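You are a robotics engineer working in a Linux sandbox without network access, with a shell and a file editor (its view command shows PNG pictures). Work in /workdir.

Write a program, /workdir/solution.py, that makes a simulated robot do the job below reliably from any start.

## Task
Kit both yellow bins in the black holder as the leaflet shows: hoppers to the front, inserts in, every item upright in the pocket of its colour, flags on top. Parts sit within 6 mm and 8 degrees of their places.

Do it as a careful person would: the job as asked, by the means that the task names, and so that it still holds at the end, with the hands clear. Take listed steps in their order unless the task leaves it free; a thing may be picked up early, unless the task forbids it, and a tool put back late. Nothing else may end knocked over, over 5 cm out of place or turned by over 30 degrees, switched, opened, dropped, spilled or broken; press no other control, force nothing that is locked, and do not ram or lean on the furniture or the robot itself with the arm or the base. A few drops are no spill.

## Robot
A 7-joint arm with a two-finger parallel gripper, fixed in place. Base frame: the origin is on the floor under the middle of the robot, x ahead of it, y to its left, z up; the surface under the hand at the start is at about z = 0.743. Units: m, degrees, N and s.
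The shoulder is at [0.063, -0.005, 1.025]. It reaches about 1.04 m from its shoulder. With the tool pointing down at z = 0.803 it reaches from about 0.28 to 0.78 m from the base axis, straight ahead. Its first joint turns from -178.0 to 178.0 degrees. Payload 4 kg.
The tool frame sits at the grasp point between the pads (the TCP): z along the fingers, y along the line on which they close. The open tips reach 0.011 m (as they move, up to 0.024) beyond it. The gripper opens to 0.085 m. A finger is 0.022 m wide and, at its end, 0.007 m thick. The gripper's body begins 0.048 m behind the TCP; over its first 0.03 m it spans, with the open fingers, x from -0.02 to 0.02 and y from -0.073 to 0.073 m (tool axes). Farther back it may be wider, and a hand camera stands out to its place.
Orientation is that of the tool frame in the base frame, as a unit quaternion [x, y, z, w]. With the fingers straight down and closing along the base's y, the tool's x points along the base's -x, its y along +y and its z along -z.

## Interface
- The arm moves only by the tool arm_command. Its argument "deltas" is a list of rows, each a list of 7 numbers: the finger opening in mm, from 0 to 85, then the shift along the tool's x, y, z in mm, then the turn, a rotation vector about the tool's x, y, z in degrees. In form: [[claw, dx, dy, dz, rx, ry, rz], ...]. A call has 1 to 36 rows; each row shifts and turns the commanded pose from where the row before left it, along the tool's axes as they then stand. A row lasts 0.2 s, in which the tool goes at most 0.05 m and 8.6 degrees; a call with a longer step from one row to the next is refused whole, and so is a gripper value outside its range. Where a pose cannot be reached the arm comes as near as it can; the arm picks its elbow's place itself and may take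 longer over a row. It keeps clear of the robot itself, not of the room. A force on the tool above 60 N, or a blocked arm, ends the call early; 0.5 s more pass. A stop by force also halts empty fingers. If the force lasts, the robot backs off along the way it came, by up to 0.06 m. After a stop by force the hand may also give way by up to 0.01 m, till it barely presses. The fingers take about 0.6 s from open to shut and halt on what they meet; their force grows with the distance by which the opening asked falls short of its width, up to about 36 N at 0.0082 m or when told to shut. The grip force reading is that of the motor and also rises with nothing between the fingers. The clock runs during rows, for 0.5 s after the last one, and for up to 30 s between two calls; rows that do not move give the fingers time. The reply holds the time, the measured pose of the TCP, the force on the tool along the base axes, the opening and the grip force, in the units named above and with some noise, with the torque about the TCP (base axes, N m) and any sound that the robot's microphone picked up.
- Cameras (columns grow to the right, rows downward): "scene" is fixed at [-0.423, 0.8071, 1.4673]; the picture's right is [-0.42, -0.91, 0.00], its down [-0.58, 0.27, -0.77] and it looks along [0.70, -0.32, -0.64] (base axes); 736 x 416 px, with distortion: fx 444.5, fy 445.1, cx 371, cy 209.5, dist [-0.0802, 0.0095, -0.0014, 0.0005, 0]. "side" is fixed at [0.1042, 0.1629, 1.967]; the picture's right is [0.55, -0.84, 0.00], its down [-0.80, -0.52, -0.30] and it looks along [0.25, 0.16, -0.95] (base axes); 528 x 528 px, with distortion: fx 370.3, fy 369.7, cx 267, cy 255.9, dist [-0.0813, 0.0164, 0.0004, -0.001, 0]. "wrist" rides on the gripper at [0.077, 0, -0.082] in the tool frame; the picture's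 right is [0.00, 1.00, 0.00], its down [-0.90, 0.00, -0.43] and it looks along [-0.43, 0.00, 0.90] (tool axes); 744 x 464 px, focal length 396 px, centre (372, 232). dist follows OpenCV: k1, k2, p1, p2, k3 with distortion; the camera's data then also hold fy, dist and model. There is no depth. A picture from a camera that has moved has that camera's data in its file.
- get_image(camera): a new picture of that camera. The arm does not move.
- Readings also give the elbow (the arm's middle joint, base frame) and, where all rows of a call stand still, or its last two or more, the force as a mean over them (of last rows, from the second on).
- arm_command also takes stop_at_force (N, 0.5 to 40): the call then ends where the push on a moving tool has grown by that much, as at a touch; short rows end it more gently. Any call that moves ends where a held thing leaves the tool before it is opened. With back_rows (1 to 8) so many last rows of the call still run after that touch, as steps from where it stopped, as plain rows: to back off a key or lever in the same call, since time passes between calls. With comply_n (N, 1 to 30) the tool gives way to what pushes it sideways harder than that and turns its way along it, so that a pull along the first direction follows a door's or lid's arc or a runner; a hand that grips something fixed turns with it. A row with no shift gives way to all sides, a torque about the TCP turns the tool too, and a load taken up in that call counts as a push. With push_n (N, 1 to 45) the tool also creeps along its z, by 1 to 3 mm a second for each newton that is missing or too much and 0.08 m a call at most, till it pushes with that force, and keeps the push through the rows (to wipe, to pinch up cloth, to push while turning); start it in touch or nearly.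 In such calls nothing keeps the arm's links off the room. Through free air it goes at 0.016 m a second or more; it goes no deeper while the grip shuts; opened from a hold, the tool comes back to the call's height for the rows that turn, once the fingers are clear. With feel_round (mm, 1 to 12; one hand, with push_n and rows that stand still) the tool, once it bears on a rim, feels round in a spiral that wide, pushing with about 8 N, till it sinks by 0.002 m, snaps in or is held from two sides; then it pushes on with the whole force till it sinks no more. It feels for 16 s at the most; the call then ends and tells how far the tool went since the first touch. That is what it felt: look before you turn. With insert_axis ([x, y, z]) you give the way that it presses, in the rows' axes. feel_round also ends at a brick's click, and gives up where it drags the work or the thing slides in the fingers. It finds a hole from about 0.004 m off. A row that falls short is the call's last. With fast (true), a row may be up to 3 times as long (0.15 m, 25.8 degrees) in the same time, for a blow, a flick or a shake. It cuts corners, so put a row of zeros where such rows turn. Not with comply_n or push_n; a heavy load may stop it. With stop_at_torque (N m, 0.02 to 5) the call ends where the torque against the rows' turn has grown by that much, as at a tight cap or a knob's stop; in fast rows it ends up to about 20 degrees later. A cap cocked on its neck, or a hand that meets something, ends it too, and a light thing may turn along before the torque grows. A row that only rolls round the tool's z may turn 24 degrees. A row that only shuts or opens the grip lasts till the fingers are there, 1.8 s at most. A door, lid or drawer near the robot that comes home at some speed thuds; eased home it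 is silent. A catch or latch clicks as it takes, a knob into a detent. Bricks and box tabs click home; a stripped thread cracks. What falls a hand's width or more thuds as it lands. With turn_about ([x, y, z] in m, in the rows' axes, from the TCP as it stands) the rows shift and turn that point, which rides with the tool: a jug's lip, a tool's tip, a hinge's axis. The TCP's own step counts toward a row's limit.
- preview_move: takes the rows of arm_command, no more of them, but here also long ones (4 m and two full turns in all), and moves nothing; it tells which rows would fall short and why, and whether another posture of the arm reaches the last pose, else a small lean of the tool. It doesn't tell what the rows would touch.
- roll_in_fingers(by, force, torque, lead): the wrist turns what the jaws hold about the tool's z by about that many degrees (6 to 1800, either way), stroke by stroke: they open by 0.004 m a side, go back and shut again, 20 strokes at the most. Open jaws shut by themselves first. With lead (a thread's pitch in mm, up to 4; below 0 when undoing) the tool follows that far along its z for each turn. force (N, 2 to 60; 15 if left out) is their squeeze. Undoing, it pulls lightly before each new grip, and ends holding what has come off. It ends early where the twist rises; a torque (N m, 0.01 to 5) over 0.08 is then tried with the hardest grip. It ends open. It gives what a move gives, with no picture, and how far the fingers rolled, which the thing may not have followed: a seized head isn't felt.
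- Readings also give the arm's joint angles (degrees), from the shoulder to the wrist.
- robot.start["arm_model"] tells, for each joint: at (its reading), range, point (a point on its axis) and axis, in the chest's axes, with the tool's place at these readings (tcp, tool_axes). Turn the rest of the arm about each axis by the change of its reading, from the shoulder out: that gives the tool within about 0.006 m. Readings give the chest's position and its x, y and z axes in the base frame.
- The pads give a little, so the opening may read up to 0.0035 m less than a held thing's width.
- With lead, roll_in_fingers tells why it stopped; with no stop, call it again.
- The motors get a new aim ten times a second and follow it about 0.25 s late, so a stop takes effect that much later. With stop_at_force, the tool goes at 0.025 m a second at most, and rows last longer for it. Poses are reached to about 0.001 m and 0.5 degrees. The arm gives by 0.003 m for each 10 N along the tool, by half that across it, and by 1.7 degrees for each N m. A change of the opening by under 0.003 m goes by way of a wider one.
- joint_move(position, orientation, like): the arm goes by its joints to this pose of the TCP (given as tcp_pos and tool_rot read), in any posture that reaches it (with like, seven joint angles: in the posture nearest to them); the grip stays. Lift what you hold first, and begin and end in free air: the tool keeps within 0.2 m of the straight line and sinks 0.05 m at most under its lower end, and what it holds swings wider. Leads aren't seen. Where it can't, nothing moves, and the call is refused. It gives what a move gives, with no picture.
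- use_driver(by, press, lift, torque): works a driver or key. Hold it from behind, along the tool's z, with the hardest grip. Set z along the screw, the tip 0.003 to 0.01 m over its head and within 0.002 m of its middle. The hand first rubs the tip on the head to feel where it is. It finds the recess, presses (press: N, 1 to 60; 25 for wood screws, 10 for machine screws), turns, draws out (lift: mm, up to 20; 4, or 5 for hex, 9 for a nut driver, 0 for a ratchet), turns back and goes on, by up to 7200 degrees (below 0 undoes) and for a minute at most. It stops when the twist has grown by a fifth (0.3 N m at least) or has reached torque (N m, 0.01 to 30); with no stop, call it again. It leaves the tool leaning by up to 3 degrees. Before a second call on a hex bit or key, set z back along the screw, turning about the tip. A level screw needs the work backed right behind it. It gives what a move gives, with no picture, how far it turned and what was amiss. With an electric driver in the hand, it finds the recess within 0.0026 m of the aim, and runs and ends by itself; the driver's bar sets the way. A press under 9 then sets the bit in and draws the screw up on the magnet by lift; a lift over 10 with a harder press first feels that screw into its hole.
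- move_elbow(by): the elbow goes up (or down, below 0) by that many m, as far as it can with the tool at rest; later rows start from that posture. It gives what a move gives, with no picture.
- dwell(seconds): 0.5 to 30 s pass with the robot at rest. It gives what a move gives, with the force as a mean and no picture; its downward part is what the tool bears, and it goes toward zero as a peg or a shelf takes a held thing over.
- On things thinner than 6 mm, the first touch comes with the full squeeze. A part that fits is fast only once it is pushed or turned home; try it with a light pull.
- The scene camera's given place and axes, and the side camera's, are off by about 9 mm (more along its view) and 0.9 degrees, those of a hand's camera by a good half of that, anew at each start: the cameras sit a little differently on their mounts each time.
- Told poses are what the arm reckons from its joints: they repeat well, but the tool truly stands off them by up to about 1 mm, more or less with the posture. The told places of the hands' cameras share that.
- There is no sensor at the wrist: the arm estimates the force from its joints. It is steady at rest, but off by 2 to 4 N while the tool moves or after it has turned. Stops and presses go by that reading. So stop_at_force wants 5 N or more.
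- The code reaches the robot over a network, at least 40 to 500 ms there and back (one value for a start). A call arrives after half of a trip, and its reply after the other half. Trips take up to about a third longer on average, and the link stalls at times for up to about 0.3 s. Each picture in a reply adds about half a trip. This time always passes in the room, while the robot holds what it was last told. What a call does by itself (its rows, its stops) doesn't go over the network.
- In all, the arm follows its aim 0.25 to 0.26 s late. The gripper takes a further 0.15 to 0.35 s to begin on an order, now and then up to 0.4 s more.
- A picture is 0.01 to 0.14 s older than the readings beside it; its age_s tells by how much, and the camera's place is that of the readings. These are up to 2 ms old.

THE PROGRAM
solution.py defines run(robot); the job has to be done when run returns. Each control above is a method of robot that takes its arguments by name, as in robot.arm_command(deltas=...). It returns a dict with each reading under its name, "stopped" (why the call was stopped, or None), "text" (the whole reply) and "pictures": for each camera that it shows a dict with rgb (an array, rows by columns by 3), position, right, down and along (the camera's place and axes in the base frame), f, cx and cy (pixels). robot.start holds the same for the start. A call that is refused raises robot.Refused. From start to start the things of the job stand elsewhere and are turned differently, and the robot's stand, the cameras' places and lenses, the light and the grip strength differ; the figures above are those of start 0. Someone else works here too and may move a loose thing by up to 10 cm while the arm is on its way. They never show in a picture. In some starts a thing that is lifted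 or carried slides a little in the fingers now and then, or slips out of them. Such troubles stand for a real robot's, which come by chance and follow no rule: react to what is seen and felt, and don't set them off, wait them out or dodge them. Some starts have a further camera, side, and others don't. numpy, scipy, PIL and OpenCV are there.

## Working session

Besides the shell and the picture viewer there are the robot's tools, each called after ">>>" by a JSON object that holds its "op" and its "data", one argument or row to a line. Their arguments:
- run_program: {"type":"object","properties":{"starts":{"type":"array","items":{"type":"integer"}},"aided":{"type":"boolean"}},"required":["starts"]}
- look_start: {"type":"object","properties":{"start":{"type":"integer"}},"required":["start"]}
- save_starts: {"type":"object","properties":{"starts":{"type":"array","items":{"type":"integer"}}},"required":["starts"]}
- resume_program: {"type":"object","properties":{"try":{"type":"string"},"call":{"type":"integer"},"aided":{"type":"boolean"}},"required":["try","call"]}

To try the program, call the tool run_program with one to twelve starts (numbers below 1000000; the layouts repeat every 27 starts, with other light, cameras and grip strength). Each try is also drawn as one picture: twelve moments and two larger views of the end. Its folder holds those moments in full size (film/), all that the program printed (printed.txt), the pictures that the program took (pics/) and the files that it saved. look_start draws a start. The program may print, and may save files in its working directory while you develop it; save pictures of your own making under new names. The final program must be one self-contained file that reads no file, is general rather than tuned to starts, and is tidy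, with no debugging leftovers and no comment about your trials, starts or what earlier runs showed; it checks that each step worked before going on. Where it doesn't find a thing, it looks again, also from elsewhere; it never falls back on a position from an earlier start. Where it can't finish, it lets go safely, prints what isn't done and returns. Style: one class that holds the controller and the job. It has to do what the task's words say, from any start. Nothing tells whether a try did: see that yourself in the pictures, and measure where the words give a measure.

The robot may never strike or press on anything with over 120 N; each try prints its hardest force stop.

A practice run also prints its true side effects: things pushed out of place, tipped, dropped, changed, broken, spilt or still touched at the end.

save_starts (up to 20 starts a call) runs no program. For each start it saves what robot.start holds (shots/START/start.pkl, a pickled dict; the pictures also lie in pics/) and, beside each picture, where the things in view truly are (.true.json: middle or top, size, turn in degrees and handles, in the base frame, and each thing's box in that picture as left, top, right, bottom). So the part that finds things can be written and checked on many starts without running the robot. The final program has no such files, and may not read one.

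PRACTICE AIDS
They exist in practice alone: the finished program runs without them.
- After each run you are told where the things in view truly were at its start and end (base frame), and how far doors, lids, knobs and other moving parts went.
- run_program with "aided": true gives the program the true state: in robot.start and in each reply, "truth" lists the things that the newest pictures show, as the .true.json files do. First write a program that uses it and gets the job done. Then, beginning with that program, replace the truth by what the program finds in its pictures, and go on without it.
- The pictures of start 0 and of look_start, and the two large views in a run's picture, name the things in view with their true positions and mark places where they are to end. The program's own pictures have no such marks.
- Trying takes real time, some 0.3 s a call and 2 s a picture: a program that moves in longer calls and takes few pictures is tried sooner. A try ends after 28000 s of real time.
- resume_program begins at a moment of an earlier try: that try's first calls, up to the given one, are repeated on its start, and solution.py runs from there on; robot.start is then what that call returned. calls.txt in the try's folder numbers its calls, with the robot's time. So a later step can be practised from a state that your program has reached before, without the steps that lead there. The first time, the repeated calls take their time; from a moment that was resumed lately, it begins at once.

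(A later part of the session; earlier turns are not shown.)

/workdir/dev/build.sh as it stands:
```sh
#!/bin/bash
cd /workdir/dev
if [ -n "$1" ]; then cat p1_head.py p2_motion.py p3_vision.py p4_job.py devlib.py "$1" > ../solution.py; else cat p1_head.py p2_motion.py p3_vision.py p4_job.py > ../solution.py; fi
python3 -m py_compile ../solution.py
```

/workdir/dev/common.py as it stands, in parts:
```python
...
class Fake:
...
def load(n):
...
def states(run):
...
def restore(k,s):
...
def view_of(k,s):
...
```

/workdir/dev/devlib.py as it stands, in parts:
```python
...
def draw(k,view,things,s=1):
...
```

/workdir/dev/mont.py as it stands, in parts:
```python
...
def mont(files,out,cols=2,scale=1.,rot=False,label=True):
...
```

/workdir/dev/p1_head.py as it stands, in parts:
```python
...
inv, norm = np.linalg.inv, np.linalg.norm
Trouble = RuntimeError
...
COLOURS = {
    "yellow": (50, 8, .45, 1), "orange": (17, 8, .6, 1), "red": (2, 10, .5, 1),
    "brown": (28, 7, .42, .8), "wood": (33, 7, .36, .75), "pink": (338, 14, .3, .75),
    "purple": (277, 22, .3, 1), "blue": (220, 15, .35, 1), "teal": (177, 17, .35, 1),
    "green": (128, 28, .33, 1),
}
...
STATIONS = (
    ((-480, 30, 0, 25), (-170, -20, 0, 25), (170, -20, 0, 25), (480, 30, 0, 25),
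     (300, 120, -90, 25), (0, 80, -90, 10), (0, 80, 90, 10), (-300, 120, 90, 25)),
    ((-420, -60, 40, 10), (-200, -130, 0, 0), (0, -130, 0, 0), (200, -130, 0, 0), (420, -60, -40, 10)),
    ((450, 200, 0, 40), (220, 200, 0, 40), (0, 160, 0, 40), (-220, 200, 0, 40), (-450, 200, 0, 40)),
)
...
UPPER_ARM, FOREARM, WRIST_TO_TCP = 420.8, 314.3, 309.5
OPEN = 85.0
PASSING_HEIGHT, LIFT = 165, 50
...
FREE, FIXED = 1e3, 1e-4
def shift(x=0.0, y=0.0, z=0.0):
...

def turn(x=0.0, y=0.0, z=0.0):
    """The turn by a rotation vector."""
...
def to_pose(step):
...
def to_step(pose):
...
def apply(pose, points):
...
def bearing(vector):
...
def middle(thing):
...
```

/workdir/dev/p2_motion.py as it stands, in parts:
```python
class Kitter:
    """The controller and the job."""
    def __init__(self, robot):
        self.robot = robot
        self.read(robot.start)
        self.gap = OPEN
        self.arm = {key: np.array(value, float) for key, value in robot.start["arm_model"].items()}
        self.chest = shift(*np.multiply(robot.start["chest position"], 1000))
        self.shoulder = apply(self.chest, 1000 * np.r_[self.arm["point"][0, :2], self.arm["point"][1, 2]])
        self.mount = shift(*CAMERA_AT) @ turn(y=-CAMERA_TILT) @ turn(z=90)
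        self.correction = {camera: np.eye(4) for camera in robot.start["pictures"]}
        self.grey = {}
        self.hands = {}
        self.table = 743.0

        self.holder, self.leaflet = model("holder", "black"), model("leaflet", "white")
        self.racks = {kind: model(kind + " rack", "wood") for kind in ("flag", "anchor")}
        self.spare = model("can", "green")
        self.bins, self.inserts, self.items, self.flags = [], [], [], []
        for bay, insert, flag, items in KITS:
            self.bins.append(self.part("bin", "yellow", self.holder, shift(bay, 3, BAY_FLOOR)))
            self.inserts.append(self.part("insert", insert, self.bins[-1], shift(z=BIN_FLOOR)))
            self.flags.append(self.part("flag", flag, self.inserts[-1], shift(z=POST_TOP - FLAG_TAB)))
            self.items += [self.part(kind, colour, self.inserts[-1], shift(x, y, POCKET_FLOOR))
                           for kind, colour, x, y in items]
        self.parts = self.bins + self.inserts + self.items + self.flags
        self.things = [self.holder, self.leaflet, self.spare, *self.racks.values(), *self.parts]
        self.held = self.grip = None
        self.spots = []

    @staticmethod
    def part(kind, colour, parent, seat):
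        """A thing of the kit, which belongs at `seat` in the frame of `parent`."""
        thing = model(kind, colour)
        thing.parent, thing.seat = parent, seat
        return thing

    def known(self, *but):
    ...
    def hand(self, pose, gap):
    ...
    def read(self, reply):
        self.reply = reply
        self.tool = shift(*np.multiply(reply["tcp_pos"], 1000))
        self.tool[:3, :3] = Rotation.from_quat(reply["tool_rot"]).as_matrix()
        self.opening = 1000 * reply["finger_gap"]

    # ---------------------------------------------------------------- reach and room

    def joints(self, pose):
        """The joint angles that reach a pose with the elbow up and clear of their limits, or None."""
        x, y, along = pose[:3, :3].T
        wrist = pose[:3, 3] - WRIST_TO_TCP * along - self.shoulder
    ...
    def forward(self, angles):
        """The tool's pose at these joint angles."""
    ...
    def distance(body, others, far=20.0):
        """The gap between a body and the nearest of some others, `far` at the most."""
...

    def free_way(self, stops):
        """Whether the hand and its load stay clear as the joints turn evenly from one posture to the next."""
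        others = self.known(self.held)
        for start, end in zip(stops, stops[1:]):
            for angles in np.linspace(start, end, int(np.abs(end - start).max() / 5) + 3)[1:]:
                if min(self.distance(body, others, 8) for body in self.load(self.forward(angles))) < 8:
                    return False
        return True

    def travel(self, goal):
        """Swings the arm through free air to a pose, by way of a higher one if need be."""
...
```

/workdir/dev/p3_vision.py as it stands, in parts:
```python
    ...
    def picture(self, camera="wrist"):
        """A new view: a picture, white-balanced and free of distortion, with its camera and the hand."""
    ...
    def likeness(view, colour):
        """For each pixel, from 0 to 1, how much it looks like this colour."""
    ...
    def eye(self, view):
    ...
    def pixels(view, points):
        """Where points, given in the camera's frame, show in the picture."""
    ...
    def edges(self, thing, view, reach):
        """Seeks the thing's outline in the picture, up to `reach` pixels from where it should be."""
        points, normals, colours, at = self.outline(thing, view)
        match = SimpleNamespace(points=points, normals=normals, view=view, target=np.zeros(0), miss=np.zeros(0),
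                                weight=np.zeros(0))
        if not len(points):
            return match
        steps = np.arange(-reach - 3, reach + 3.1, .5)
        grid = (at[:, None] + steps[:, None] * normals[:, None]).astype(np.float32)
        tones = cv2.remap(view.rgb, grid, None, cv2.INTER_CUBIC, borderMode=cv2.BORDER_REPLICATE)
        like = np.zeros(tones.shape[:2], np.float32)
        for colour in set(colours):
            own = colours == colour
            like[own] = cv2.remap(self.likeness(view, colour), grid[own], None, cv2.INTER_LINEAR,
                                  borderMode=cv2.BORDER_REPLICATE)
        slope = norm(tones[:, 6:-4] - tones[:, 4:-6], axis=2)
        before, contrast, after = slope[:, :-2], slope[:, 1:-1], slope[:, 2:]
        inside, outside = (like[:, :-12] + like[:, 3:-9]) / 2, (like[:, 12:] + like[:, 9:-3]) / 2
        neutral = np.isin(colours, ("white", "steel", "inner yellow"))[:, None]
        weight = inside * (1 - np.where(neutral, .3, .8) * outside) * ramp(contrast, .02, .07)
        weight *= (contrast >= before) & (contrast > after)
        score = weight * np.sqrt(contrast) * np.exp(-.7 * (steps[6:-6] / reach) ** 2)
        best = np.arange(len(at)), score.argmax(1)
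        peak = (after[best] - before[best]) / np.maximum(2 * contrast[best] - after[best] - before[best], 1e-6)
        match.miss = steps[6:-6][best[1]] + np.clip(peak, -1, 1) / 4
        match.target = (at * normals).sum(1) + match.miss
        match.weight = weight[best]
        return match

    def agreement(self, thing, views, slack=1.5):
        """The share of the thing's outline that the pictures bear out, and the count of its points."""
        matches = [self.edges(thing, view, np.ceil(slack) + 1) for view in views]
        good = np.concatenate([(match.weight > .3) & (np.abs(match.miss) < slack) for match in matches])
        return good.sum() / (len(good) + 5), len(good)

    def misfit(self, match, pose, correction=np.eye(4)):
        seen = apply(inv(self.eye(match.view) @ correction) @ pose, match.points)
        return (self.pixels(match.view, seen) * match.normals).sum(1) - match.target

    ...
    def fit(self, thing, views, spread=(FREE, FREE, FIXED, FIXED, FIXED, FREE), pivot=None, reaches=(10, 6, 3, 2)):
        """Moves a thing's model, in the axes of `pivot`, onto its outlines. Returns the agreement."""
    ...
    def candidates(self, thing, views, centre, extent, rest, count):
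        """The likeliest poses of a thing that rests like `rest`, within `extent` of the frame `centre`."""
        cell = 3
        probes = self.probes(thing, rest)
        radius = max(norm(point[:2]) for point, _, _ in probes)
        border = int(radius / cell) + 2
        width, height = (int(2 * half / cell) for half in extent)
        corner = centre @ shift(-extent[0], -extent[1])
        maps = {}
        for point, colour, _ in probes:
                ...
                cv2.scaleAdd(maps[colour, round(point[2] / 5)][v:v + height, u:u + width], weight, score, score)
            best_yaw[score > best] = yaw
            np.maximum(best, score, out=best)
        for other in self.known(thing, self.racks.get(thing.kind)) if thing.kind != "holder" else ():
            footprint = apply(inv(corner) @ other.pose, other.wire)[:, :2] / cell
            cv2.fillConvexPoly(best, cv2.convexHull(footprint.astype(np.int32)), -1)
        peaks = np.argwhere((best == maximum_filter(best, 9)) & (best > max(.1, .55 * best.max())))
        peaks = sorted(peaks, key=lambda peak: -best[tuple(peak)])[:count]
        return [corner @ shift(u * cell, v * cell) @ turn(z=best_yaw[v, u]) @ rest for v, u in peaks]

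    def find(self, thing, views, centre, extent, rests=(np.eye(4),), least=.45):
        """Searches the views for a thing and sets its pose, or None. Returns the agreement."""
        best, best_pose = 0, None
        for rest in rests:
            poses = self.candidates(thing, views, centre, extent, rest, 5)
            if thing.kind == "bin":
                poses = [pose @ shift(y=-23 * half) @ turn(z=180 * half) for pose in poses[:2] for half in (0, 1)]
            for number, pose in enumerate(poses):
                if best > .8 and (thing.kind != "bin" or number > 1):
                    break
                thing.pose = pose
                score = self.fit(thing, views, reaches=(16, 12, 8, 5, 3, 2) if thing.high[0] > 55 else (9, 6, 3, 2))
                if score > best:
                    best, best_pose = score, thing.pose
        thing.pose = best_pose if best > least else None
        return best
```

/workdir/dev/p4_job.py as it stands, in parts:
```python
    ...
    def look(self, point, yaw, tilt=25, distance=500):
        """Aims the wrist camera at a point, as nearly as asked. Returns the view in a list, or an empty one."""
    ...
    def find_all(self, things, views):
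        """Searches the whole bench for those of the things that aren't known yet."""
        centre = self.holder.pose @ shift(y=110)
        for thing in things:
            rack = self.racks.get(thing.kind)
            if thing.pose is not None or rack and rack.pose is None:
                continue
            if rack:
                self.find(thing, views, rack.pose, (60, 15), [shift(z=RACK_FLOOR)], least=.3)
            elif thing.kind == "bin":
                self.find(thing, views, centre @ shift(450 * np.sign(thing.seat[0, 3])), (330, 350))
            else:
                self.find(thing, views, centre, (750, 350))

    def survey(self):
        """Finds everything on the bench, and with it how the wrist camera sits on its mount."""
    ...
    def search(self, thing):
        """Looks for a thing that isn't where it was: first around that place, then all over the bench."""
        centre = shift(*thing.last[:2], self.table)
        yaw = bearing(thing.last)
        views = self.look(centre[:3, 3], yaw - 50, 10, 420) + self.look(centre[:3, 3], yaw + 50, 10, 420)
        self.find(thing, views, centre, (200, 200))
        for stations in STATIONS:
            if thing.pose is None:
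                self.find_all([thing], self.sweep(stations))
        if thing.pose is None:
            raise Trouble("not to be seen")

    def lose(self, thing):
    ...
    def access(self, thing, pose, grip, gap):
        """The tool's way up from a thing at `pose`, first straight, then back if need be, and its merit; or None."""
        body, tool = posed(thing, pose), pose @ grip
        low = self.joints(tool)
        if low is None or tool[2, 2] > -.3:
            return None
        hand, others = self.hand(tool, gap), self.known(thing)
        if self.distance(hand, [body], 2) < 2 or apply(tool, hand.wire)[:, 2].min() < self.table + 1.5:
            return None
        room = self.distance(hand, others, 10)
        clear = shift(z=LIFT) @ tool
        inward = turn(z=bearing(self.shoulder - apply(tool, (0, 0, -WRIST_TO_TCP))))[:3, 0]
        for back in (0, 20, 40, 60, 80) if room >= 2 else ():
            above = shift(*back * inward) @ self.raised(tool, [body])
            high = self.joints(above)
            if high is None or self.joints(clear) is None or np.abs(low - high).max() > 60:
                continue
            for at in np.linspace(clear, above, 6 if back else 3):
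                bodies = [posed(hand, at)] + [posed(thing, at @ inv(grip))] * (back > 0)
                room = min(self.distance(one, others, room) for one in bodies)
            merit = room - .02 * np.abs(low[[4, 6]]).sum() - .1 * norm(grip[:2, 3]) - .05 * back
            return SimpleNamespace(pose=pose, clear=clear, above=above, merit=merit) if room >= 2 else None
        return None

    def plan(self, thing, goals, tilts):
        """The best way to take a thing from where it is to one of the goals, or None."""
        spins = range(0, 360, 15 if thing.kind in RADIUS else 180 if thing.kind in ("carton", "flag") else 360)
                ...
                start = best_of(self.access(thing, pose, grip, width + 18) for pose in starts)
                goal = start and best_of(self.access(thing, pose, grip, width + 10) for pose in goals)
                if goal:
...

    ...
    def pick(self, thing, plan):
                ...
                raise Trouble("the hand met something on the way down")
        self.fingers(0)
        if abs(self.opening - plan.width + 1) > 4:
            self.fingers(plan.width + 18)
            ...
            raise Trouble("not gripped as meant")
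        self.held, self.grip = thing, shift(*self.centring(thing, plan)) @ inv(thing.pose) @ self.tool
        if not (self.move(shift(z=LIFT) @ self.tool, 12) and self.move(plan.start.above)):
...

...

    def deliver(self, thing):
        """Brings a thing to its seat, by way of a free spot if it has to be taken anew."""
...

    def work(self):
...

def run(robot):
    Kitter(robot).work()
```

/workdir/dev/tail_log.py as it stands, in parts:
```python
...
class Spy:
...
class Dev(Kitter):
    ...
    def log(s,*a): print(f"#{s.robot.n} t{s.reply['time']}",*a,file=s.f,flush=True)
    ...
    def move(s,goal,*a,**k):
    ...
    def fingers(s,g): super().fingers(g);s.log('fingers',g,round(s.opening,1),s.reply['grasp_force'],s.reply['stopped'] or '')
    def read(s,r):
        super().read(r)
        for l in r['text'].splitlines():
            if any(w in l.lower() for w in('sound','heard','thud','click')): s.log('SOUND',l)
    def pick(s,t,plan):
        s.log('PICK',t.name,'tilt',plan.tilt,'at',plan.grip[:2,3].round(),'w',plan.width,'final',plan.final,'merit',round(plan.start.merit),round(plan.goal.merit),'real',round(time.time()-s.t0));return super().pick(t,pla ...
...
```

View /workdir/dev/m.png

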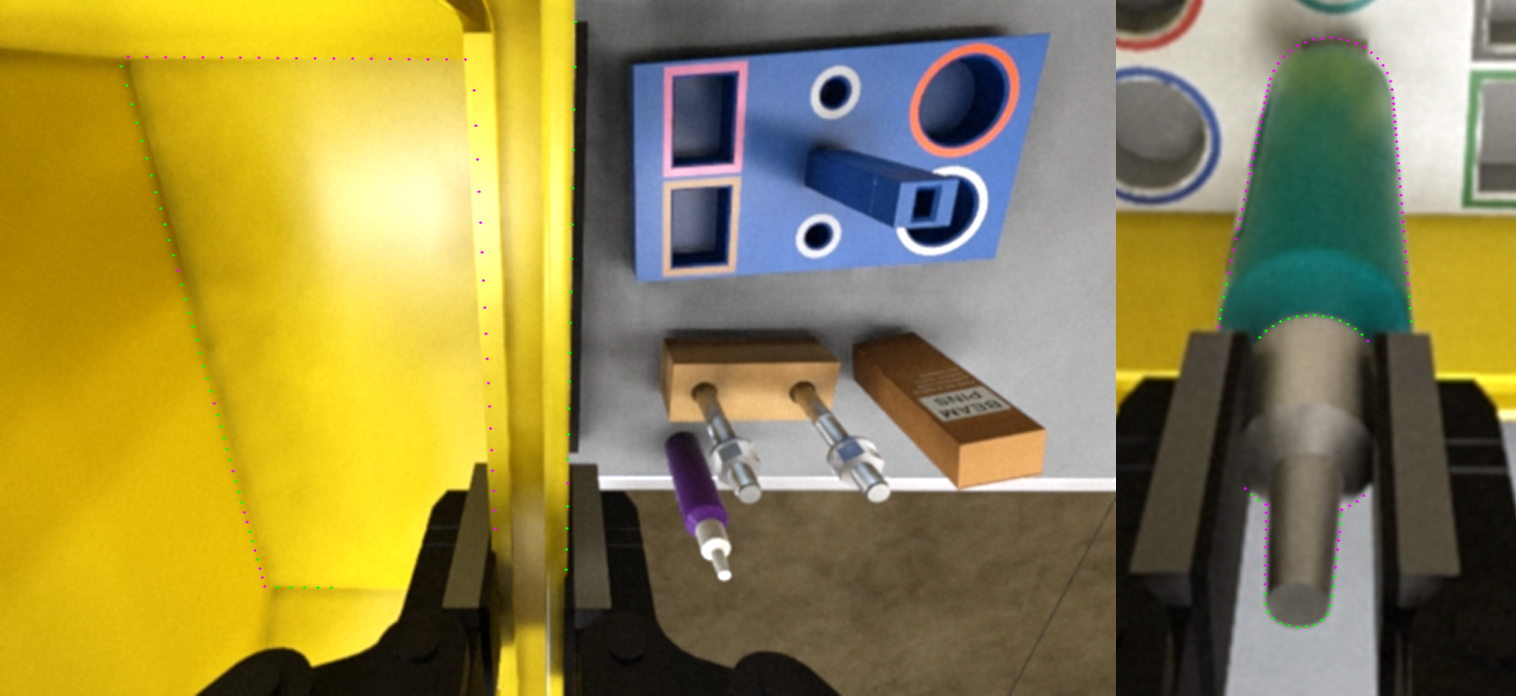

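```bash
cd /workdir/dev; python3 - <<'E'
p=open('p3_vision.py').read()
p=p.replace('''        neutral = np.isin''','''        if thing is self.held:
            inside = .5 + inside / 2
        neutral = np.isin''')
open('p3_vision.py','w').write(p)
p=open('p1_head.py').read()
p=p.replace("(0, 80, -90, 10), (0, 80, 90, 10)","(0, 80, -90, 10), (0, 330, 0, 60), (0, 80, 90, 10)")
open('p1_head.py','w').write(p)
p=open('p4_job.py').read()
p=p.replace('''            else:
                self.find(thing, views, centre, (750, 350))''','''            else:
                self.find(thing, views, centre @ shift(y=200 * (thing is self.leaflet)), (750, 350))''')
p=p.replace('width + 10','width + 7').replace('room >= 2','room >= 1')
a=p.index('        self.held, self.grip = thing, shift');b=p.index('    def deliver')
p=p[:a]+'''        self.held, self.grip = thing, self.gripped(thing, plan)
        if not (self.move(shift(z=LIFT) @ self.tool, 12) and self.move(plan.start.above)):
            raise Trouble("not lifted")

    def gripped(self, thing, plan):
        """The tool's pose in the frame of a thing that the jaws have centred and squared, and that sags in them."""
        step = to_step(inv(plan.grip) @ inv(thing.pose) @ self.tool) * (1, 0, 1, 0, 1, 0)
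        across = plan.grip[:3, 1]
        sag = SAG * (plan.grip[:3, 3] @ across) * np.cross((0, 0, 1), across)
        pads = plan.grip @ shift(z=0)
        return shift(*pads[:3, 3]) @ turn(*sag) @ shift(*-pads[:3, 3]) @ plan.grip @ to_pose(step)

    def aim(self, thing, plan):
        """Sees where the held thing's seat is. Returns the tool's pose in the thing's frame, as it looks now."""
        view = self.picture()
        thing.pose = view.hand.pose @ inv(self.grip)
        spread = (2, .3, 1, 1, 2, 1) if thing.kind == "bin" else (2, .3, 3, .5, 3, .5)
        self.fit(thing, [view], spread, view.hand.pose @ shift(z=5), (12, 8, 5, 3, 2))
        if plan.final:
            self.fit(thing.parent, [view], (1, 1, FIXED, FIXED, FIXED, .5), reaches=(6, 4, 2))
        return inv(thing.pose) @ view.hand.pose

    def lower(self, thing, plan, step):
        """Aims and lowers the held thing, trying `step` to each side where it bears too early. Tells if it is down."""
        self.grip = self.aim(thing, plan)
        self.move(shift(z=LIFT) @ self.goal(thing, plan) @ self.grip, stop_at_force=10)
        if norm((inv(self.aim(thing, plan)) - inv(self.grip))[:3, 3]) > 4 + step:
            return False
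        tool = self.goal(thing, plan) @ self.grip
        height = LIFT - 12
        for x, y in ((0, 0), (step, 0), (-step, 0), (0, step), (0, -step)):
            aside = apply(turn(z=bearing(tool[:2, 0])), (x, y, 0))[:2]
            self.move(shift(*aside, height) @ tool, stop_at_force=10)
            self.move(shift(*aside, -2) @ tool, 5, stop_at_force=14)
            height = self.tool[2, 3] - tool[2, 3]
            if height < 5:
                return True
            height += 6
        return False

    @staticmethod
    def goal(thing, plan):
        return thing.parent.pose @ thing.seat if plan.final else plan.goal.pose

    def put(self, thing, plan):
        """Carries the held thing over its goal, sets it down, lets it go and looks at it."""
        self.travel(plan.goal.above)
        for step in (2.5, 4):
            if self.lower(thing, plan, step):
                break
            self.move(plan.goal.above)
        else:
            raise Trouble("it doesn't go in")
        thing.pose, self.held = self.goal(thing, plan), None
        self.fingers(plan.width + 7)
        self.move(shift(z=LIFT) @ self.tool, 15)
        self.move(plan.goal.above)
        if self.fit(thing, [self.picture()], reaches=(6, 4, 2)) < .3:
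            raise Trouble("not seen in its place")

'''+p[b:]
open('p4_job.py','w').write(p)
E
sed -i 's/^OPEN = 85.0/OPEN = 85.0\nSAG = .025/' p1_head.py
cat > lg.sh <<'E'
#!/bin/bash
# lg.sh run regex
grep -E "$2" /workdir/runs/$1/log.txt | sed -E 's/ t[0-9.]+//; s/-0\.0/0/g; s/([ [])0\.0\b/\10/g; s/stopped in row//; s/ merit.*//' | cut -c1-${3:-150}
E
chmod +x lg.sh; ./build.sh tail_log.py
```

```text
(no output)
```

>>> {"op": "run_program", "data": {
  "starts": [9,0,11],
  "aided": true
}}

```text
start 9: the program crashed; ended at 684 s after 327 calls; force stops 0; side effects: none; picture: runs/012_start9/film.png
truly, at the start (base frame, m): pocket insert middle [0.497, 0.249, 0.802], turned 4.0 degrees; kit bin middle [0.411, 0.517, 0.803], turned 89.0 degrees; chain spray can middle [0.78, 0.268, 0.804], turned 105.0 degrees; grease cartridge middle [0.618, -0.08, 0.806], turned 15.0 degrees; threadlocker bottle middle [0.294, -0.295, 0.801], turned -93.0 degrees; oil bottle middle [0.367, 0.162, 0.801], turned -72.0 degrees; sensor carton middle [0.592, -0.267, 0.799], turned -79.0 degrees; fuse carton middle [0.389, 0.225, 0.799], turned -73.0 degrees; kit flag middle [0.663, 0.137, 0.767], turned -67.0 degrees; pocket insert middle [0.491, -0.348, 0.802], turned 4.0 degrees; kit bin middle [0.43, -0.599, 0.803], turned -109.0 degrees; safety pin carton middle [0.366, -0.423, 0.799], turned -76.0 degrees; shim carton middle [0.303, 0.391, 0.799], turned -144.0 degrees; floor anchor middle [0.359, -0.295, 0.811], turned -90.0 degrees; floor anchor middle [0.36, -0.355, 0.811], turned -87.0 degrees; resin cartridge middle [0.308, 0.142, 0.806], turned -40.0 degrees
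truly, at the end (base frame, m): pocket insert middle [0.437, 0.036, 0.812], turned -90.0 degrees; kit bin middle [0.425, 0.036, 0.809], turned 90.0 degrees; chain spray can middle [0.502, 0.065, 0.818], turned 174.0 degrees; grease cartridge middle [0.503, 0.008, 0.82], turned 111.0 degrees; threadlocker bottle middle [0.436, 0.072, 0.815], turned 50.0 degrees; oil bottle middle [0.437, 0.0, 0.815], turned 143.0 degrees; sensor carton middle [0.371, 0.064, 0.813], turned 90.0 degrees; fuse carton middle [0.371, 0.007, 0.813], turned -90.0 degrees; kit flag middle [0.663, 0.137, 0.767], turned -67.0 degrees; pocket insert middle [0.437, -0.136, 0.812], turned -90.0 degrees; kit bin middle [0.426, -0.136, 0.809], turned 90.0 degrees; safety pin carton middle [0.504, -0.11, 0.813], turned -91.0 degrees; shim carton middle [0.303, 0.391, 0.799], turned -144.0 degrees; floor anchor middle [0.437, -0.174, 0.819], turned -132.0 degrees; floor anchor middle [0.438, -0.1, 0.819], turned -130.0 degrees; resin cartridge middle [0.372, -0.108, 0.82], turned 139.0 degrees
Traceback (most recent call last):
  File "solution.py", line 1000, in run
    try: k.work()
         ~~~~~~^^
  File "solution.py", line 937, in work
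    self.deliver(thing)
    ~~~~~~~~~~~~^^^^^^^
  File "solution.py", line 915, in deliver
    self.search(thing)
    ~~~~~~~~~~~^^^^^^^
  File "solution.py", line 755, in search
    centre = shift(*thing.last[:2], self.table)
                    ^^^^^^^^^^
AttributeError: 'types.SimpleNamespace' object has no attribute 'last'

start 0: the program crashed; ended at 472 s after 216 calls; force stops 0; side effects: kit lube is still touched; picture: runs/012_start0/film.png
truly, at the start (base frame, m): pocket insert middle [0.238, 0.609, 0.802], turned 45.0 degrees; kit bin middle [0.047, 0.734, 0.803], turned -57.0 degrees; chain spray can middle [0.242, 0.449, 0.804], turned 40.0 degrees; grease cartridge middle [0.517, 0.137, 0.806], turned -124.0 degrees; threadlocker bottle middle [0.647, -0.013, 0.801], turned -17.0 degrees; oil bottle middle [0.157, 0.454, 0.801], turned -65.0 degrees; sensor carton middle [0.667, 0.036, 0.799], turned 137.0 degrees; fuse carton middle [0.382, 0.753, 0.799], turned -31.0 degrees; kit flag middle [0.349, 0.646, 0.767], turned -45.0 degrees; pocket insert middle [0.697, 0.172, 0.802], turned 47.0 degrees; kit bin middle [0.873, 0.032, 0.803], turned -55.0 degrees; safety pin carton middle [0.7, -0.122, 0.799], turned -104.0 degrees; shim carton middle [0.204, 0.505, 0.799], turned -48.0 degrees; floor anchor middle [0.486, 0.085, 0.811], turned -48.0 degrees; floor anchor middle [0.527, 0.041, 0.811], turned -45.0 degrees; resin cartridge middle [0.179, 0.366, 0.806], turned -41.0 degrees
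truly, at the end (base frame, m): pocket insert middle [0.354, 0.404, 0.812], turned -45.0 degrees; kit bin middle [0.344, 0.398, 0.809], turned 135.0 degrees; chain spray can middle [0.377, 0.475, 0.97], turned 38.0 degrees; grease cartridge middle [0.4, 0.451, 0.812], turned -128.0 degrees; threadlocker bottle middle [0.327, 0.43, 0.815], turned 88.0 degrees; oil bottle middle [0.38, 0.377, 0.815], turned -18.0 degrees; sensor carton middle [0.667, 0.036, 0.799], turned 137.0 degrees; fuse carton middle [0.382, 0.753, 0.799], turned -31.0 degrees; kit flag middle [0.349, 0.646, 0.767], turned -45.0 degrees; pocket insert middle [0.478, 0.282, 0.812], turned -46.0 degrees; kit bin middle [0.47, 0.273, 0.809], turned 135.0 degrees; safety pin carton middle [0.7, -0.122, 0.799], turned -104.0 degrees; shim carton middle [0.204, 0.505, 0.799], turned -48.0 degrees; floor anchor middle [0.486, 0.085, 0.811], turned -48.0 degrees; floor anchor middle [0.527, 0.041, 0.811], turned -45.0 degrees; resin cartridge middle [0.179, 0.366, 0.806], turned -41.0 degrees
red cartridge: not seen in its place
blue can: it doesn't go in
Traceback (most recent call last):
  File "solution.py", line 1000, in run
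    try: k.work()
         ~~~~~~^^
  File "solution.py", line 937, in work
    self.deliver(thing)
    ~~~~~~~~~~~~^^^^^^^
  File "solution.py", line 927, in deliver
    self.put(thing, plan)
    ~~~~~~~~^^^^^^^^^^^^^
  File "solution.py", line 902, in put
    raise Trouble("it doesn't go in")
RuntimeError: it doesn't go in

start 11: the program crashed; ended at 374 s after 142 calls; force stops 0; side effects: kit bin is still touched; picture: runs/012_start11/film.png
truly, at the start (base frame, m): pocket insert middle [0.303, 0.501, 0.802], turned 48.0 degrees; kit bin middle [0.116, 0.611, 0.803], turned 130.0 degrees; chain spray can middle [0.58, 0.586, 0.804], turned -87.0 degrees; grease cartridge middle [0.513, 0.022, 0.806], turned 160.0 degrees; threadlocker bottle middle [0.68, -0.111, 0.801], turned -29.0 degrees; oil bottle middle [0.275, 0.381, 0.801], turned -78.0 degrees; sensor carton middle [0.688, 0.027, 0.799], turned -20.0 degrees; fuse carton middle [0.349, 0.698, 0.799], turned -55.0 degrees; kit flag middle [0.497, 0.526, 0.767], turned -35.0 degrees; pocket insert middle [0.774, 0.082, 0.802], turned 47.0 degrees; kit bin middle [1.002, -0.054, 0.803], turned 120.0 degrees; safety pin carton middle [0.761, -0.105, 0.799], turned -65.0 degrees; shim carton middle [0.564, 0.472, 0.799], turned 84.0 degrees; floor anchor middle [0.616, -0.009, 0.811], turned -47.0 degrees; floor anchor middle [0.658, -0.052, 0.811], turned -44.0 degrees; resin cartridge middle [0.199, 0.412, 0.806], turned 74.0 degrees
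truly, at the end (base frame, m): pocket insert middle [0.303, 0.501, 0.802], turned 48.0 degrees; kit bin middle [0.454, 0.291, 0.809], turned 135.0 degrees; chain spray can middle [0.58, 0.586, 0.804], turned -87.0 degrees; grease cartridge middle [0.513, 0.022, 0.806], turned 160.0 degrees; threadlocker bottle middle [0.68, -0.111, 0.801], turned -29.0 degrees; oil bottle middle [0.275, 0.381, 0.801], turned -78.0 degrees; sensor carton middle [0.688, 0.027, 0.799], turned -20.0 degrees; fuse carton middle [0.349, 0.698, 0.799], turned -55.0 degrees; kit flag middle [0.497, 0.526, 0.767], turned -35.0 degrees; pocket insert middle [0.774, 0.082, 0.802], turned 47.0 degrees; kit bin middle [0.582, 0.393, 1.187], turned 122.0 degrees; safety pin carton middle [0.761, -0.105, 0.799], turned -65.0 degrees; shim carton middle [0.564, 0.472, 0.799], turned 84.0 degrees; floor anchor middle [0.616, -0.009, 0.811], turned -47.0 degrees; floor anchor middle [0.658, -0.052, 0.811], turned -44.0 degrees; resin cartridge middle [0.199, 0.412, 0.806], turned 74.0 degrees
yellow bin: not where it was
yellow bin: not where it was
yellow bin: not where it was
yellow bin: it found no way there; nothing moved
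Traceback (most recent call last):
  File "solution.py", line 1000, in run
    try: k.work()
         ~~~~~~^^
  File "solution.py", line 937, in work
    self.deliver(thing)
    ~~~~~~~~~~~~^^^^^^^
  File "solution.py", line 927, in deliver
    self.put(thing, plan)
    ~~~~~~~~^^^^^^^^^^^^^
  File "solution.py", line 896, in put
    self.travel(plan.goal.above)
    ~~~~~~~~~~~^^^^^^^^^^^^^^^^^
  File "solution.py", line 376, in travel
    self.read(self.robot.joint_move(position=(pose[:3, 3] / 1000).tolist(), like=angles.tolist(),
              ~~~~~~~~~~~~~~~~~~~~~^^^^^^^^^^^^^^^^^^^^^^^^^^^^^^^^^^^^^^^^^^^^^^^^^^^^^^^^^^^^^^
  File "solution.py", line 967, in f
    s.n+=1;o=getattr(s.r,name)(**kw)
             ~~~~~~~~~~~~~~~~~^^^^^^
Refused: it found no way there; nothing moved
```

```bash
cd /workdir/runs; grep -h -E "END|SURVEY" 012_*/log.txt
```

```text
#30 t85.4 SURVEY [-0.39 -3.98 -2.79  0.31  0.06  0.13] 740.7 missing [] real 64
#216 t471.9 END real 322
#30 t89.1 SURVEY [ 2.22 -0.64 -1.38 -0.15 -0.16 -0.12] 740.2 missing [] real 69
#142 t373.7 END real 220
#42 t107.2 SURVEY [ 4.37 -5.6   6.29  0.37 -0.13 -0.44] 740.6 missing ['pink carton'] real 78
#327 t684.1 END real 446
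```

```bash
cd /workdir/dev; ./lg.sh 012_start0 . | awk '/PICK red cart/{p=1} /PICK blue can/{p=0} p'; echo; ./lg.sh 012_start11 "PICK|fit pick|find yellow" | tail -16; tail -4 ../runs/012_start11/calls.txt | cut -c1-250; ./lg.sh 012_start9 "find pink"
```

```text
#144 PICK red cartridge tilt 0 at [-0. -0.] w 35 final True
#145 fingers 53 53.6 0 
#147 fit pick red cartridge 0.82 moved [0.2 0 0 0 0 -0.8] err [-0.7 0.1 1.2 0 0 0]
#148 move pick True  [0.4 -0.2 -0.7 -0.2 0 0.5] F [1.2, 0.2, -1.7] 53.6
#149 fit pick red cartridge 0.9 moved [-0.4 0.4 0 0 0 2.1] err [-0.3 0.6 1.2 0 0 0]
#150 move pick True  [-0.3 0.3 -0.1 0 0 0] F [-3.4, 1.9, 3.3] 53.6
#151 fingers 0 34.4 36.0 
#152 move pick True  [-0.7 -0.6 0.3 -0.2 0 0] F [-1.5, 1.4, -2.3] 15.6
#153 move pick True  [0.5 -0.1 -0.2 0.1 0.3 0] F [0.2, 1.9, -0.5] 15.6
#155 fit aim red cartridge 0.17 moved [-1.6 0 -1.7 0 0.4 0] err [-19.8 19.8 31.2 0 0.6 25.0]
#155 fit aim white insert 0.97 moved [0 0 0 0 0 0] err [-0.7 0 0.8 -0.3 0 0]
#156 move lower False  1: force [-0.4 0.2 98.1 0 0.6 0] F [0.4, 0.3, 2.1] 15.6
#157 fit aim red cartridge 0.16 moved [1.9 -0.1 0.5 0 -0.8 0] err [-20.9 20.9 29.7 0 0.4 27.0]
#157 fit aim white insert 0.97 moved [2.8 0.8 0 0 0 -1.0] err [-0.3 -0.4 0.8 -0.3 0 0]
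#158 move lower False  2: force [-4.9 4.7 88.3 -0.2 0.7 -0.9] F [-0.2, -0.9, -2.6] 15.6
#159 move lower False  4: force [-8.6 9.2 122.9 -0.4 1.0 -1.3] F [-1.3, 1.4, -1.1] 15.6
#160 move lower True  [0.2 0.7 1.8 -0.2 0.3 0.1] F [-1.7, 2.6, 3.1] 15.6
#161 move lower False  5: force [-4.6 5.6 125.0 -0.4 0.5 -0.1] F [-0.9, -0.1, 0.5] 15.6
#162 move lower True  [-0.3 1.5 2.6 -0.1 0.4 0] F [-1.2, 2.8, 1.9] 15.6
#163 move lower False  5: force [-4.4 6.5 128.5 -0.3 0.6 -0.2] F [-1.5, -0.4, 2.5] 15.6
#164 move lower True  [0 -0.5 -1.1 0 0.1 -0.1] F [-0.5, 0.2, -0.9] 15.6
#165 move lower False  5: force [-4.5 5.9 126.9 -0.5 0.6 -0.6] F [-0.3, 1.0, -0.1] 15.6
#166 move lower True  [-0.7 0.1 -0.2 -0.4 0.1 -0.2] F [-1.9, 1.6, -0.2] 15.6
#167 move lower False  5: force [-5.3 5.5 126.6 -0.3 0.6 -0.4] F [-0.8, -0.4, 0.1] 15.6
#168 move put True  [-0.3 0.3 -0.1 0 -0.3 0.1] F [0.6, -0.6, -0.7] 15.6
#169 fit aim red cartridge 0.12 moved [0.3 0.1 -0.8 0 -0.4 0] err [-32.1 32.5 15.5 0 0.3 46.0]
#169 fit aim white insert 0.98 moved [-0.4 0.1 0 0 0 0.4] err [-0.5 0 0.8 0.1 0 0]
#170 move lower True  [0.3 1.4 1.1 -0.2 -0.3 0] F [-2.1, -1.3, 3.4] 15.6
#171 fit aim red cartridge 0.06 moved [-2.2 -0.1 -0.2 0 1.0 0] err [-44.2 45.8 -19.8 0 0.7 85.0]
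#171 fit aim white insert 0.94 moved [0.2 -0.1 0 0 0 0] err [-0.4 -0.2 0.8 0.1 0 0]
#172 move lower False  [-0.5 1.2 5.0 -0.4 -0.2 -0.1] F [0.6, 1.2, 11.7] 15.6
#173 move lower True  [-1.9 1.7 -0.8 0.1 -0.3 -0.4] F [-4.1, 5.2, 5.6] 16.0
#174 fingers 42 42.0 0 
#175 move put False  [5.7 -6.2 -3.5 0.3 1.0 0.5] F [-0.4, -0.7, -3.6] 42.0
#176 move put True  [-0.5 0.3 0 0.2 -0.2 0] F [0.3, -0.7, -3.2] 42.0
#177 fit put red cartridge 0.21 moved [1.4 0.1 0 0 0 2.6] err [20.5 -21.3 9.3 0 0 138.0]
#178 move deliver True  [0.1 0 -0.4 0 0 0] F [-0.8, 0.4, -3.3] 42.0

#52 fit pick yellow bin 0.7 moved [-0.9 -0.5 0 0 0 0.2] err [-0.5 -0.9 0.4 -0.1 0 0]
#54 fit pick yellow bin 0.22 moved [-1.2 0.7 0 0 0 1.3] err [-0.3 0.3 0.4 1.2 0 0]
#59 find yellow bin 0.12 
#77 find yellow bin 0.48 [0.2 -1.3 0.4 -0.1 0 0]
#77 PICK yellow bin tilt 45 at [-66. -46.] w 11 final False
#80 fit pick yellow bin 0.62 moved [-0.4 -0.4 0 0 0 0.1] err [-0.4 -1.1 0.4 0 0 0]
#82 fit pick yellow bin 0.23 moved [-1.2 0.6 0 0 0 1.1] err [-0.4 0 0.4 1.1 0 0]
#87 find yellow bin 0.4 
#105 find yellow bin 0.55 [0 -1.9 0.4 -0.1 0 0]
#105 PICK yellow bin tilt 45 at [-66. -46.] w 11 final False
#108 fit pick yellow bin 0.22 moved [-2.5 1.8 0 0 0 0.1] err [0.3 1.2 0.4 0 0 0]
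#113 find yellow bin 0.08 
#131 find yellow bin 0.5 [0.2 -1.8 0.4 -0.1 0 0]
#131 PICK yellow bin tilt 45 at [-66. -46.] w 11 final False
#134 fit pick yellow bin 0.58 moved [-1.0 -0.2 0 0 0 0] err [-0.5 -1.1 0.4 0 0 0]
#136 fit pick yellow bin 0.42 moved [-0.2 0.1 0 0 0 0.1] err [-0.5 -0.9 0.4 0 0 0]
138 363.7 s arm_command
139 365.7 s arm_command
140 368.3 s arm_command
141 373.7 s joint_move
#22 find pink carton 0.37 
#32 find pink carton 0.37 
#32 find pink carton 0.35 
#42 find pink carton 0.03 
#42 find pink carton 0.35 
```

```bash
cd /workdir/dev; cat > t5.py <<'E'
exec(open('common.py').read())
ims=['../runs/012_start11/v052.jpg','../runs/012_start11/v054.jpg']
S=states('012_start11');k=Kitter(Fake(0));P=pickle.load(open('../runs/012_start11/survey.pkl','rb'))
for s in S:
    if s['call'] in (57,59): restore(k,P);ims.append(draw(k,view_of(k,s),[k.bins[1]]))
S=states('012_start9');P=pickle.load(open('../runs/012_start9/survey.pkl','rb'));restore(k,P);t=k.items[11];t.pose=shift(303,391,740)@turn(z=-144)
V=[view_of(k,s) for s in S[:21]];print(k.fit(t,V),[(round(a,2),n) for a,n in (k.agreement(t,[v]) for v in V) if n])
C=[]
for v in V:
    if k.agreement(t,[v])[1]>30:
        p=k.pixels(v,apply(inv(k.eye(v)),[middle(t)]))[0];C.append(cv2.getRectSubPix(draw(k,v,[t],1.5),(248,232),tuple(p*1.5)))
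C=(C*6)[:6];ims.append(np.vstack([np.hstack(C[:3]),np.hstack(C[3:])]));ims.append('../runs/012_start0/v155.jpg')
mont(ims,'m.png',2,.85)
E
python3 t5.py
```

```text
0.7527114967462039 [(np.float64(0.66), 48), (np.float64(0.83), 41), (np.float64(0.58), 60), (np.float64(0.86), 69), (np.float64(0.6), 76), (np.float64(0.55), 59), (np.float64(0.92), 78), (np.float64(0.4), 25)]
```

View /workdir/dev/m.png

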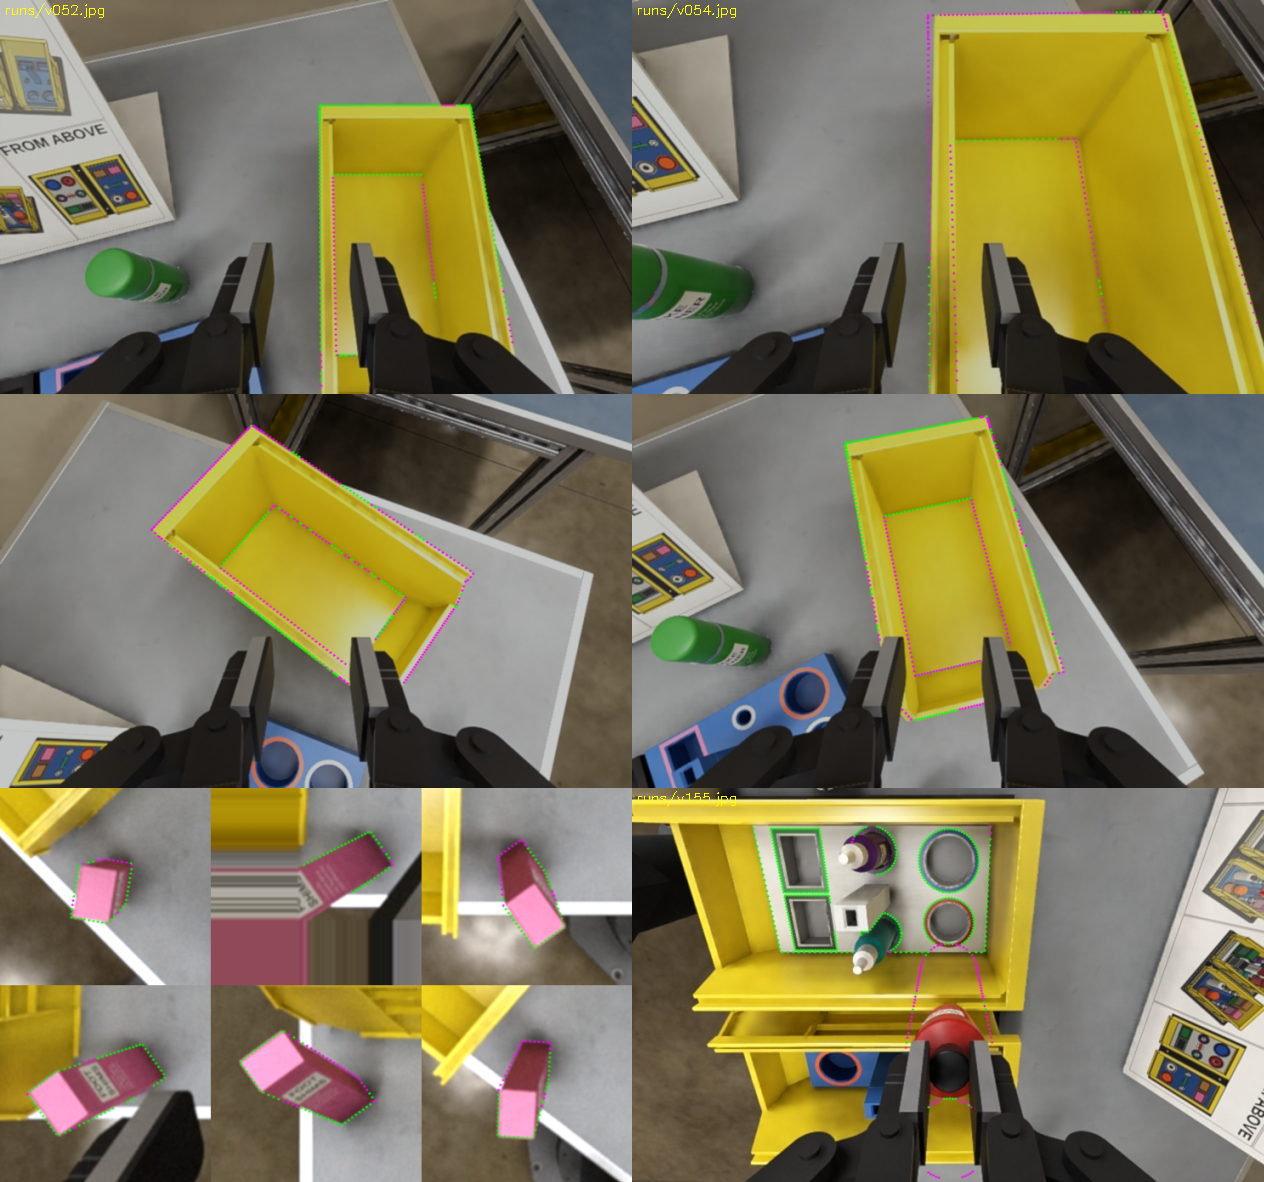

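```bash
cd /workdir/dev; python3 - <<'E'
p=open('p1_head.py').read()
p=p.replace('"yellow": (50, 8, .45, 1)','"yellow": (52, 11, .42, 1)')
open('p1_head.py','w').write(p)

p=open('p3_vision.py').read()
p=p.replace('''            like[own] = cv2.remap(self.likeness(view, colour), grid[own], None, cv2.INTER_LINEAR,
                                  borderMode=cv2.BORDER_REPLICATE)
''','''            for shade, share in ((colour, 1), ("pale " + colour, .55))[:1 + (colour in COLOURS)]:
                found = cv2.remap(self.likeness(view, shade), grid[own], None, cv2.INTER_LINEAR,
                                  borderMode=cv2.BORDER_REPLICATE)
                like[own] = np.maximum(like[own], share * found)
''')
a=p.index('    def agreement');b=p.index('    def misfit')
p=p[:a]+'''    def agreement(self, thing, views):
        """The share of the thing's outline that the pictures bear out, and the count of its points."""
        good = []
        for view in views:
            slack = np.clip(view.lens[0, 0] / norm(middle(thing) - view.told[:3, 3]), 1.5, 2.5)
            match = self.edges(thing, view, 3)
            good += list((match.weight > .25) & (np.abs(match.miss) < slack))
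        return sum(good) / (len(good) + 5), len(good)

'''+p[b:]
a=p.index('        best, best_pose = 0, None');
p=p[:a]+'''        best, best_pose = 0, None
        twins = {"bin": [shift(y=-23) @ turn(z=180)], "carton": [turn(z=90)]}.get(thing.kind, [])
        for rest in rests:
            for pose in self.candidates(thing, views, centre, extent, rest, 3 if twins else 5):
                for twin in [np.eye(4)] + twins if best < .72 else ():
                    thing.pose = pose @ twin @ rest
                    score = self.fit(thing, views, reaches=(16, 12, 8, 5, 3, 2) if thing.high[0] > 55 else (9, 6, 4, 3, 2))
                    if score > best:
                        best, best_pose = score, thing.pose
        thing.pose = best_pose if best > least else None
        return best

'''
p=p.replace("turn(z=best_yaw[v, u]) @ rest for","turn(z=best_yaw[v, u]) for").replace("The likeliest poses of a thing","The likeliest places for a thing")
open('p3_vision.py','w').write(p)

p=open('p2_motion.py').read()
a=p.index('    def free_way')
p=p[:a]+'''    def free_way(self, start, end):
        """Whether the tool keeps near the straight line, and clear, as the joints go from one posture to another."""
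        tools = [self.forward(angles) for angles in np.linspace(start, end, int(np.abs(end - start).max() / 4) + 3)]
        path = np.array([tool[:3, 3] for tool in tools])
        if norm(path - np.linspace(path[0], path[-1], len(path)), axis=1).max() > 170:
            return False
        others = self.known(self.held)
        return path[:, 2].min() > min(path[[0, -1], 2]) - 40 and all(
            self.distance(body, others, 8) >= 8 for tool in tools[1:-1] for body in self.load(tool))

    def travel(self, goal):
        """Swings the arm through free air to a pose; if need be in legs, drawn in on the way."""
        end = self.joints(goal)
        for legs, drawn in [(1, 0), *product((2, 3, 5), (0, .3, .6, 1))] if end is not None else ():
            stops = np.linspace(self.reply["joint angles"], end, legs + 1)
            stops[1:-1, 1:6] += drawn * (DRAWN_IN - stops[1:-1, 1:6])
            if not all(map(self.free_way, stops, stops[1:])):
                continue
            try:
                for angles, pose in zip(stops[1:], [*map(self.forward, stops[1:-1]), goal]):
                    self.read(self.robot.joint_move(position=(pose[:3, 3] / 1000).tolist(), like=angles.tolist(),
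                                                    orientation=Rotation.from_matrix(pose[:3, :3]).as_quat().tolist()))
                    if self.reply["stopped"]:
                        raise Trouble("the arm was stopped on its way")
                return
            except self.robot.Refused:
                continue
        raise Trouble("the arm has no free way there")

'''
p=p.replace('''        self.opening = 1000 * reply["finger_gap"]
''','''        self.opening = 1000 * reply["finger_gap"]
        if self.held and self.opening < self.held.width - 2.5:
            self.held.pose = self.tool @ inv(self.grip)
            self.lose(self.held)
            self.held = None
            raise Trouble("slipped out of the fingers")
''').replace('''        self.held = self.grip = None
''','').replace('''        self.read(robot.start)
''','''        self.held = self.grip = None
        self.read(robot.start)
''').replace("thing.parent, thing.seat = parent, seat","thing.parent, thing.seat, thing.last = parent, seat, None")
open('p2_motion.py','w').write(p)

p=open('p4_job.py').read()
p=p.replace('''        self.fingers(0)
        if abs(self.opening - plan.width + 1) > 4:''','''        self.fingers(max(0, plan.width - (10 if thing.kind in ("bin", "insert") else 7)))
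        if abs(self.opening - plan.width) > 3.5:''')
p=p.replace("self.held, self.grip = thing, self.gripped(thing, plan)","self.held, self.grip, thing.width = thing, self.gripped(thing, plan), self.opening")
a=p.index('        centre = shift(*thing.last');b=p.index('        for stations in STATIONS:\n            if thing.pose is None')
p=p[:a]+'''        self.fingers(OPEN)
        if thing.last is not None:
            centre, yaw = shift(*thing.last[:2], self.table), bearing(thing.last)
            views = [view for aside in (-60, 0, 60) for view in self.look(centre[:3, 3], yaw + aside, 10, 420)]
            if thing.kind in self.racks:
                self.find(self.racks[thing.kind], views, centre, (200, 200))
                self.find_all([thing], views)
            else:
                self.find(thing, views, centre, (200, 200))
'''+p[b:]
open('p4_job.py','w').write(p)
E
sed -i 's/^OPEN = 85.0/DRAWN_IN = (5, 0, 78, 0, 85)\nOPEN = 85.0/' p1_head.py
python3 - <<'E'
p=open('/workdir/dev/tail_log.py').read()
p=p.replace('''        super().read(r)
        for l in r['text'].splitlines():
            if any(w in l.lower() for w in('sound','heard','thud','click')): s.log('SOUND',l)
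''','''        h=s.held
        try: super().read(r)
        except Trouble:
            s.picture();s.log('SLIP',h.name,r['stopped'],'tool',s.tool[:3,3].round(),[(t['name'],t['centre'],t['tilt']) for t in s.robot.truth or [] if t['tilt']>3]);raise
        for l in r['text'].splitlines():
            if any(w in l.lower() for w in('sound','heard','thud','click')): s.log('SOUND',l)
''').replace('''    try: k.work()
''','''    try: k.work()
    except Exception as e: k.log(traceback.format_exc());print('CRASH',repr(e))
''').replace('''def run(robot):
    k=Dev(Spy(robot))
''','''def run(robot):
    k=Dev(Spy(robot))
    import builtins
    def pr(*a,**kw):
        builtins.print(*a,**kw)
        if not kw: k.log('SAY',*a)
    globals()['print']=pr
''')
open('/workdir/dev/tail_log.py','w').write(p)
E
./build.sh tail_log.py
```

```text
(no output)
```

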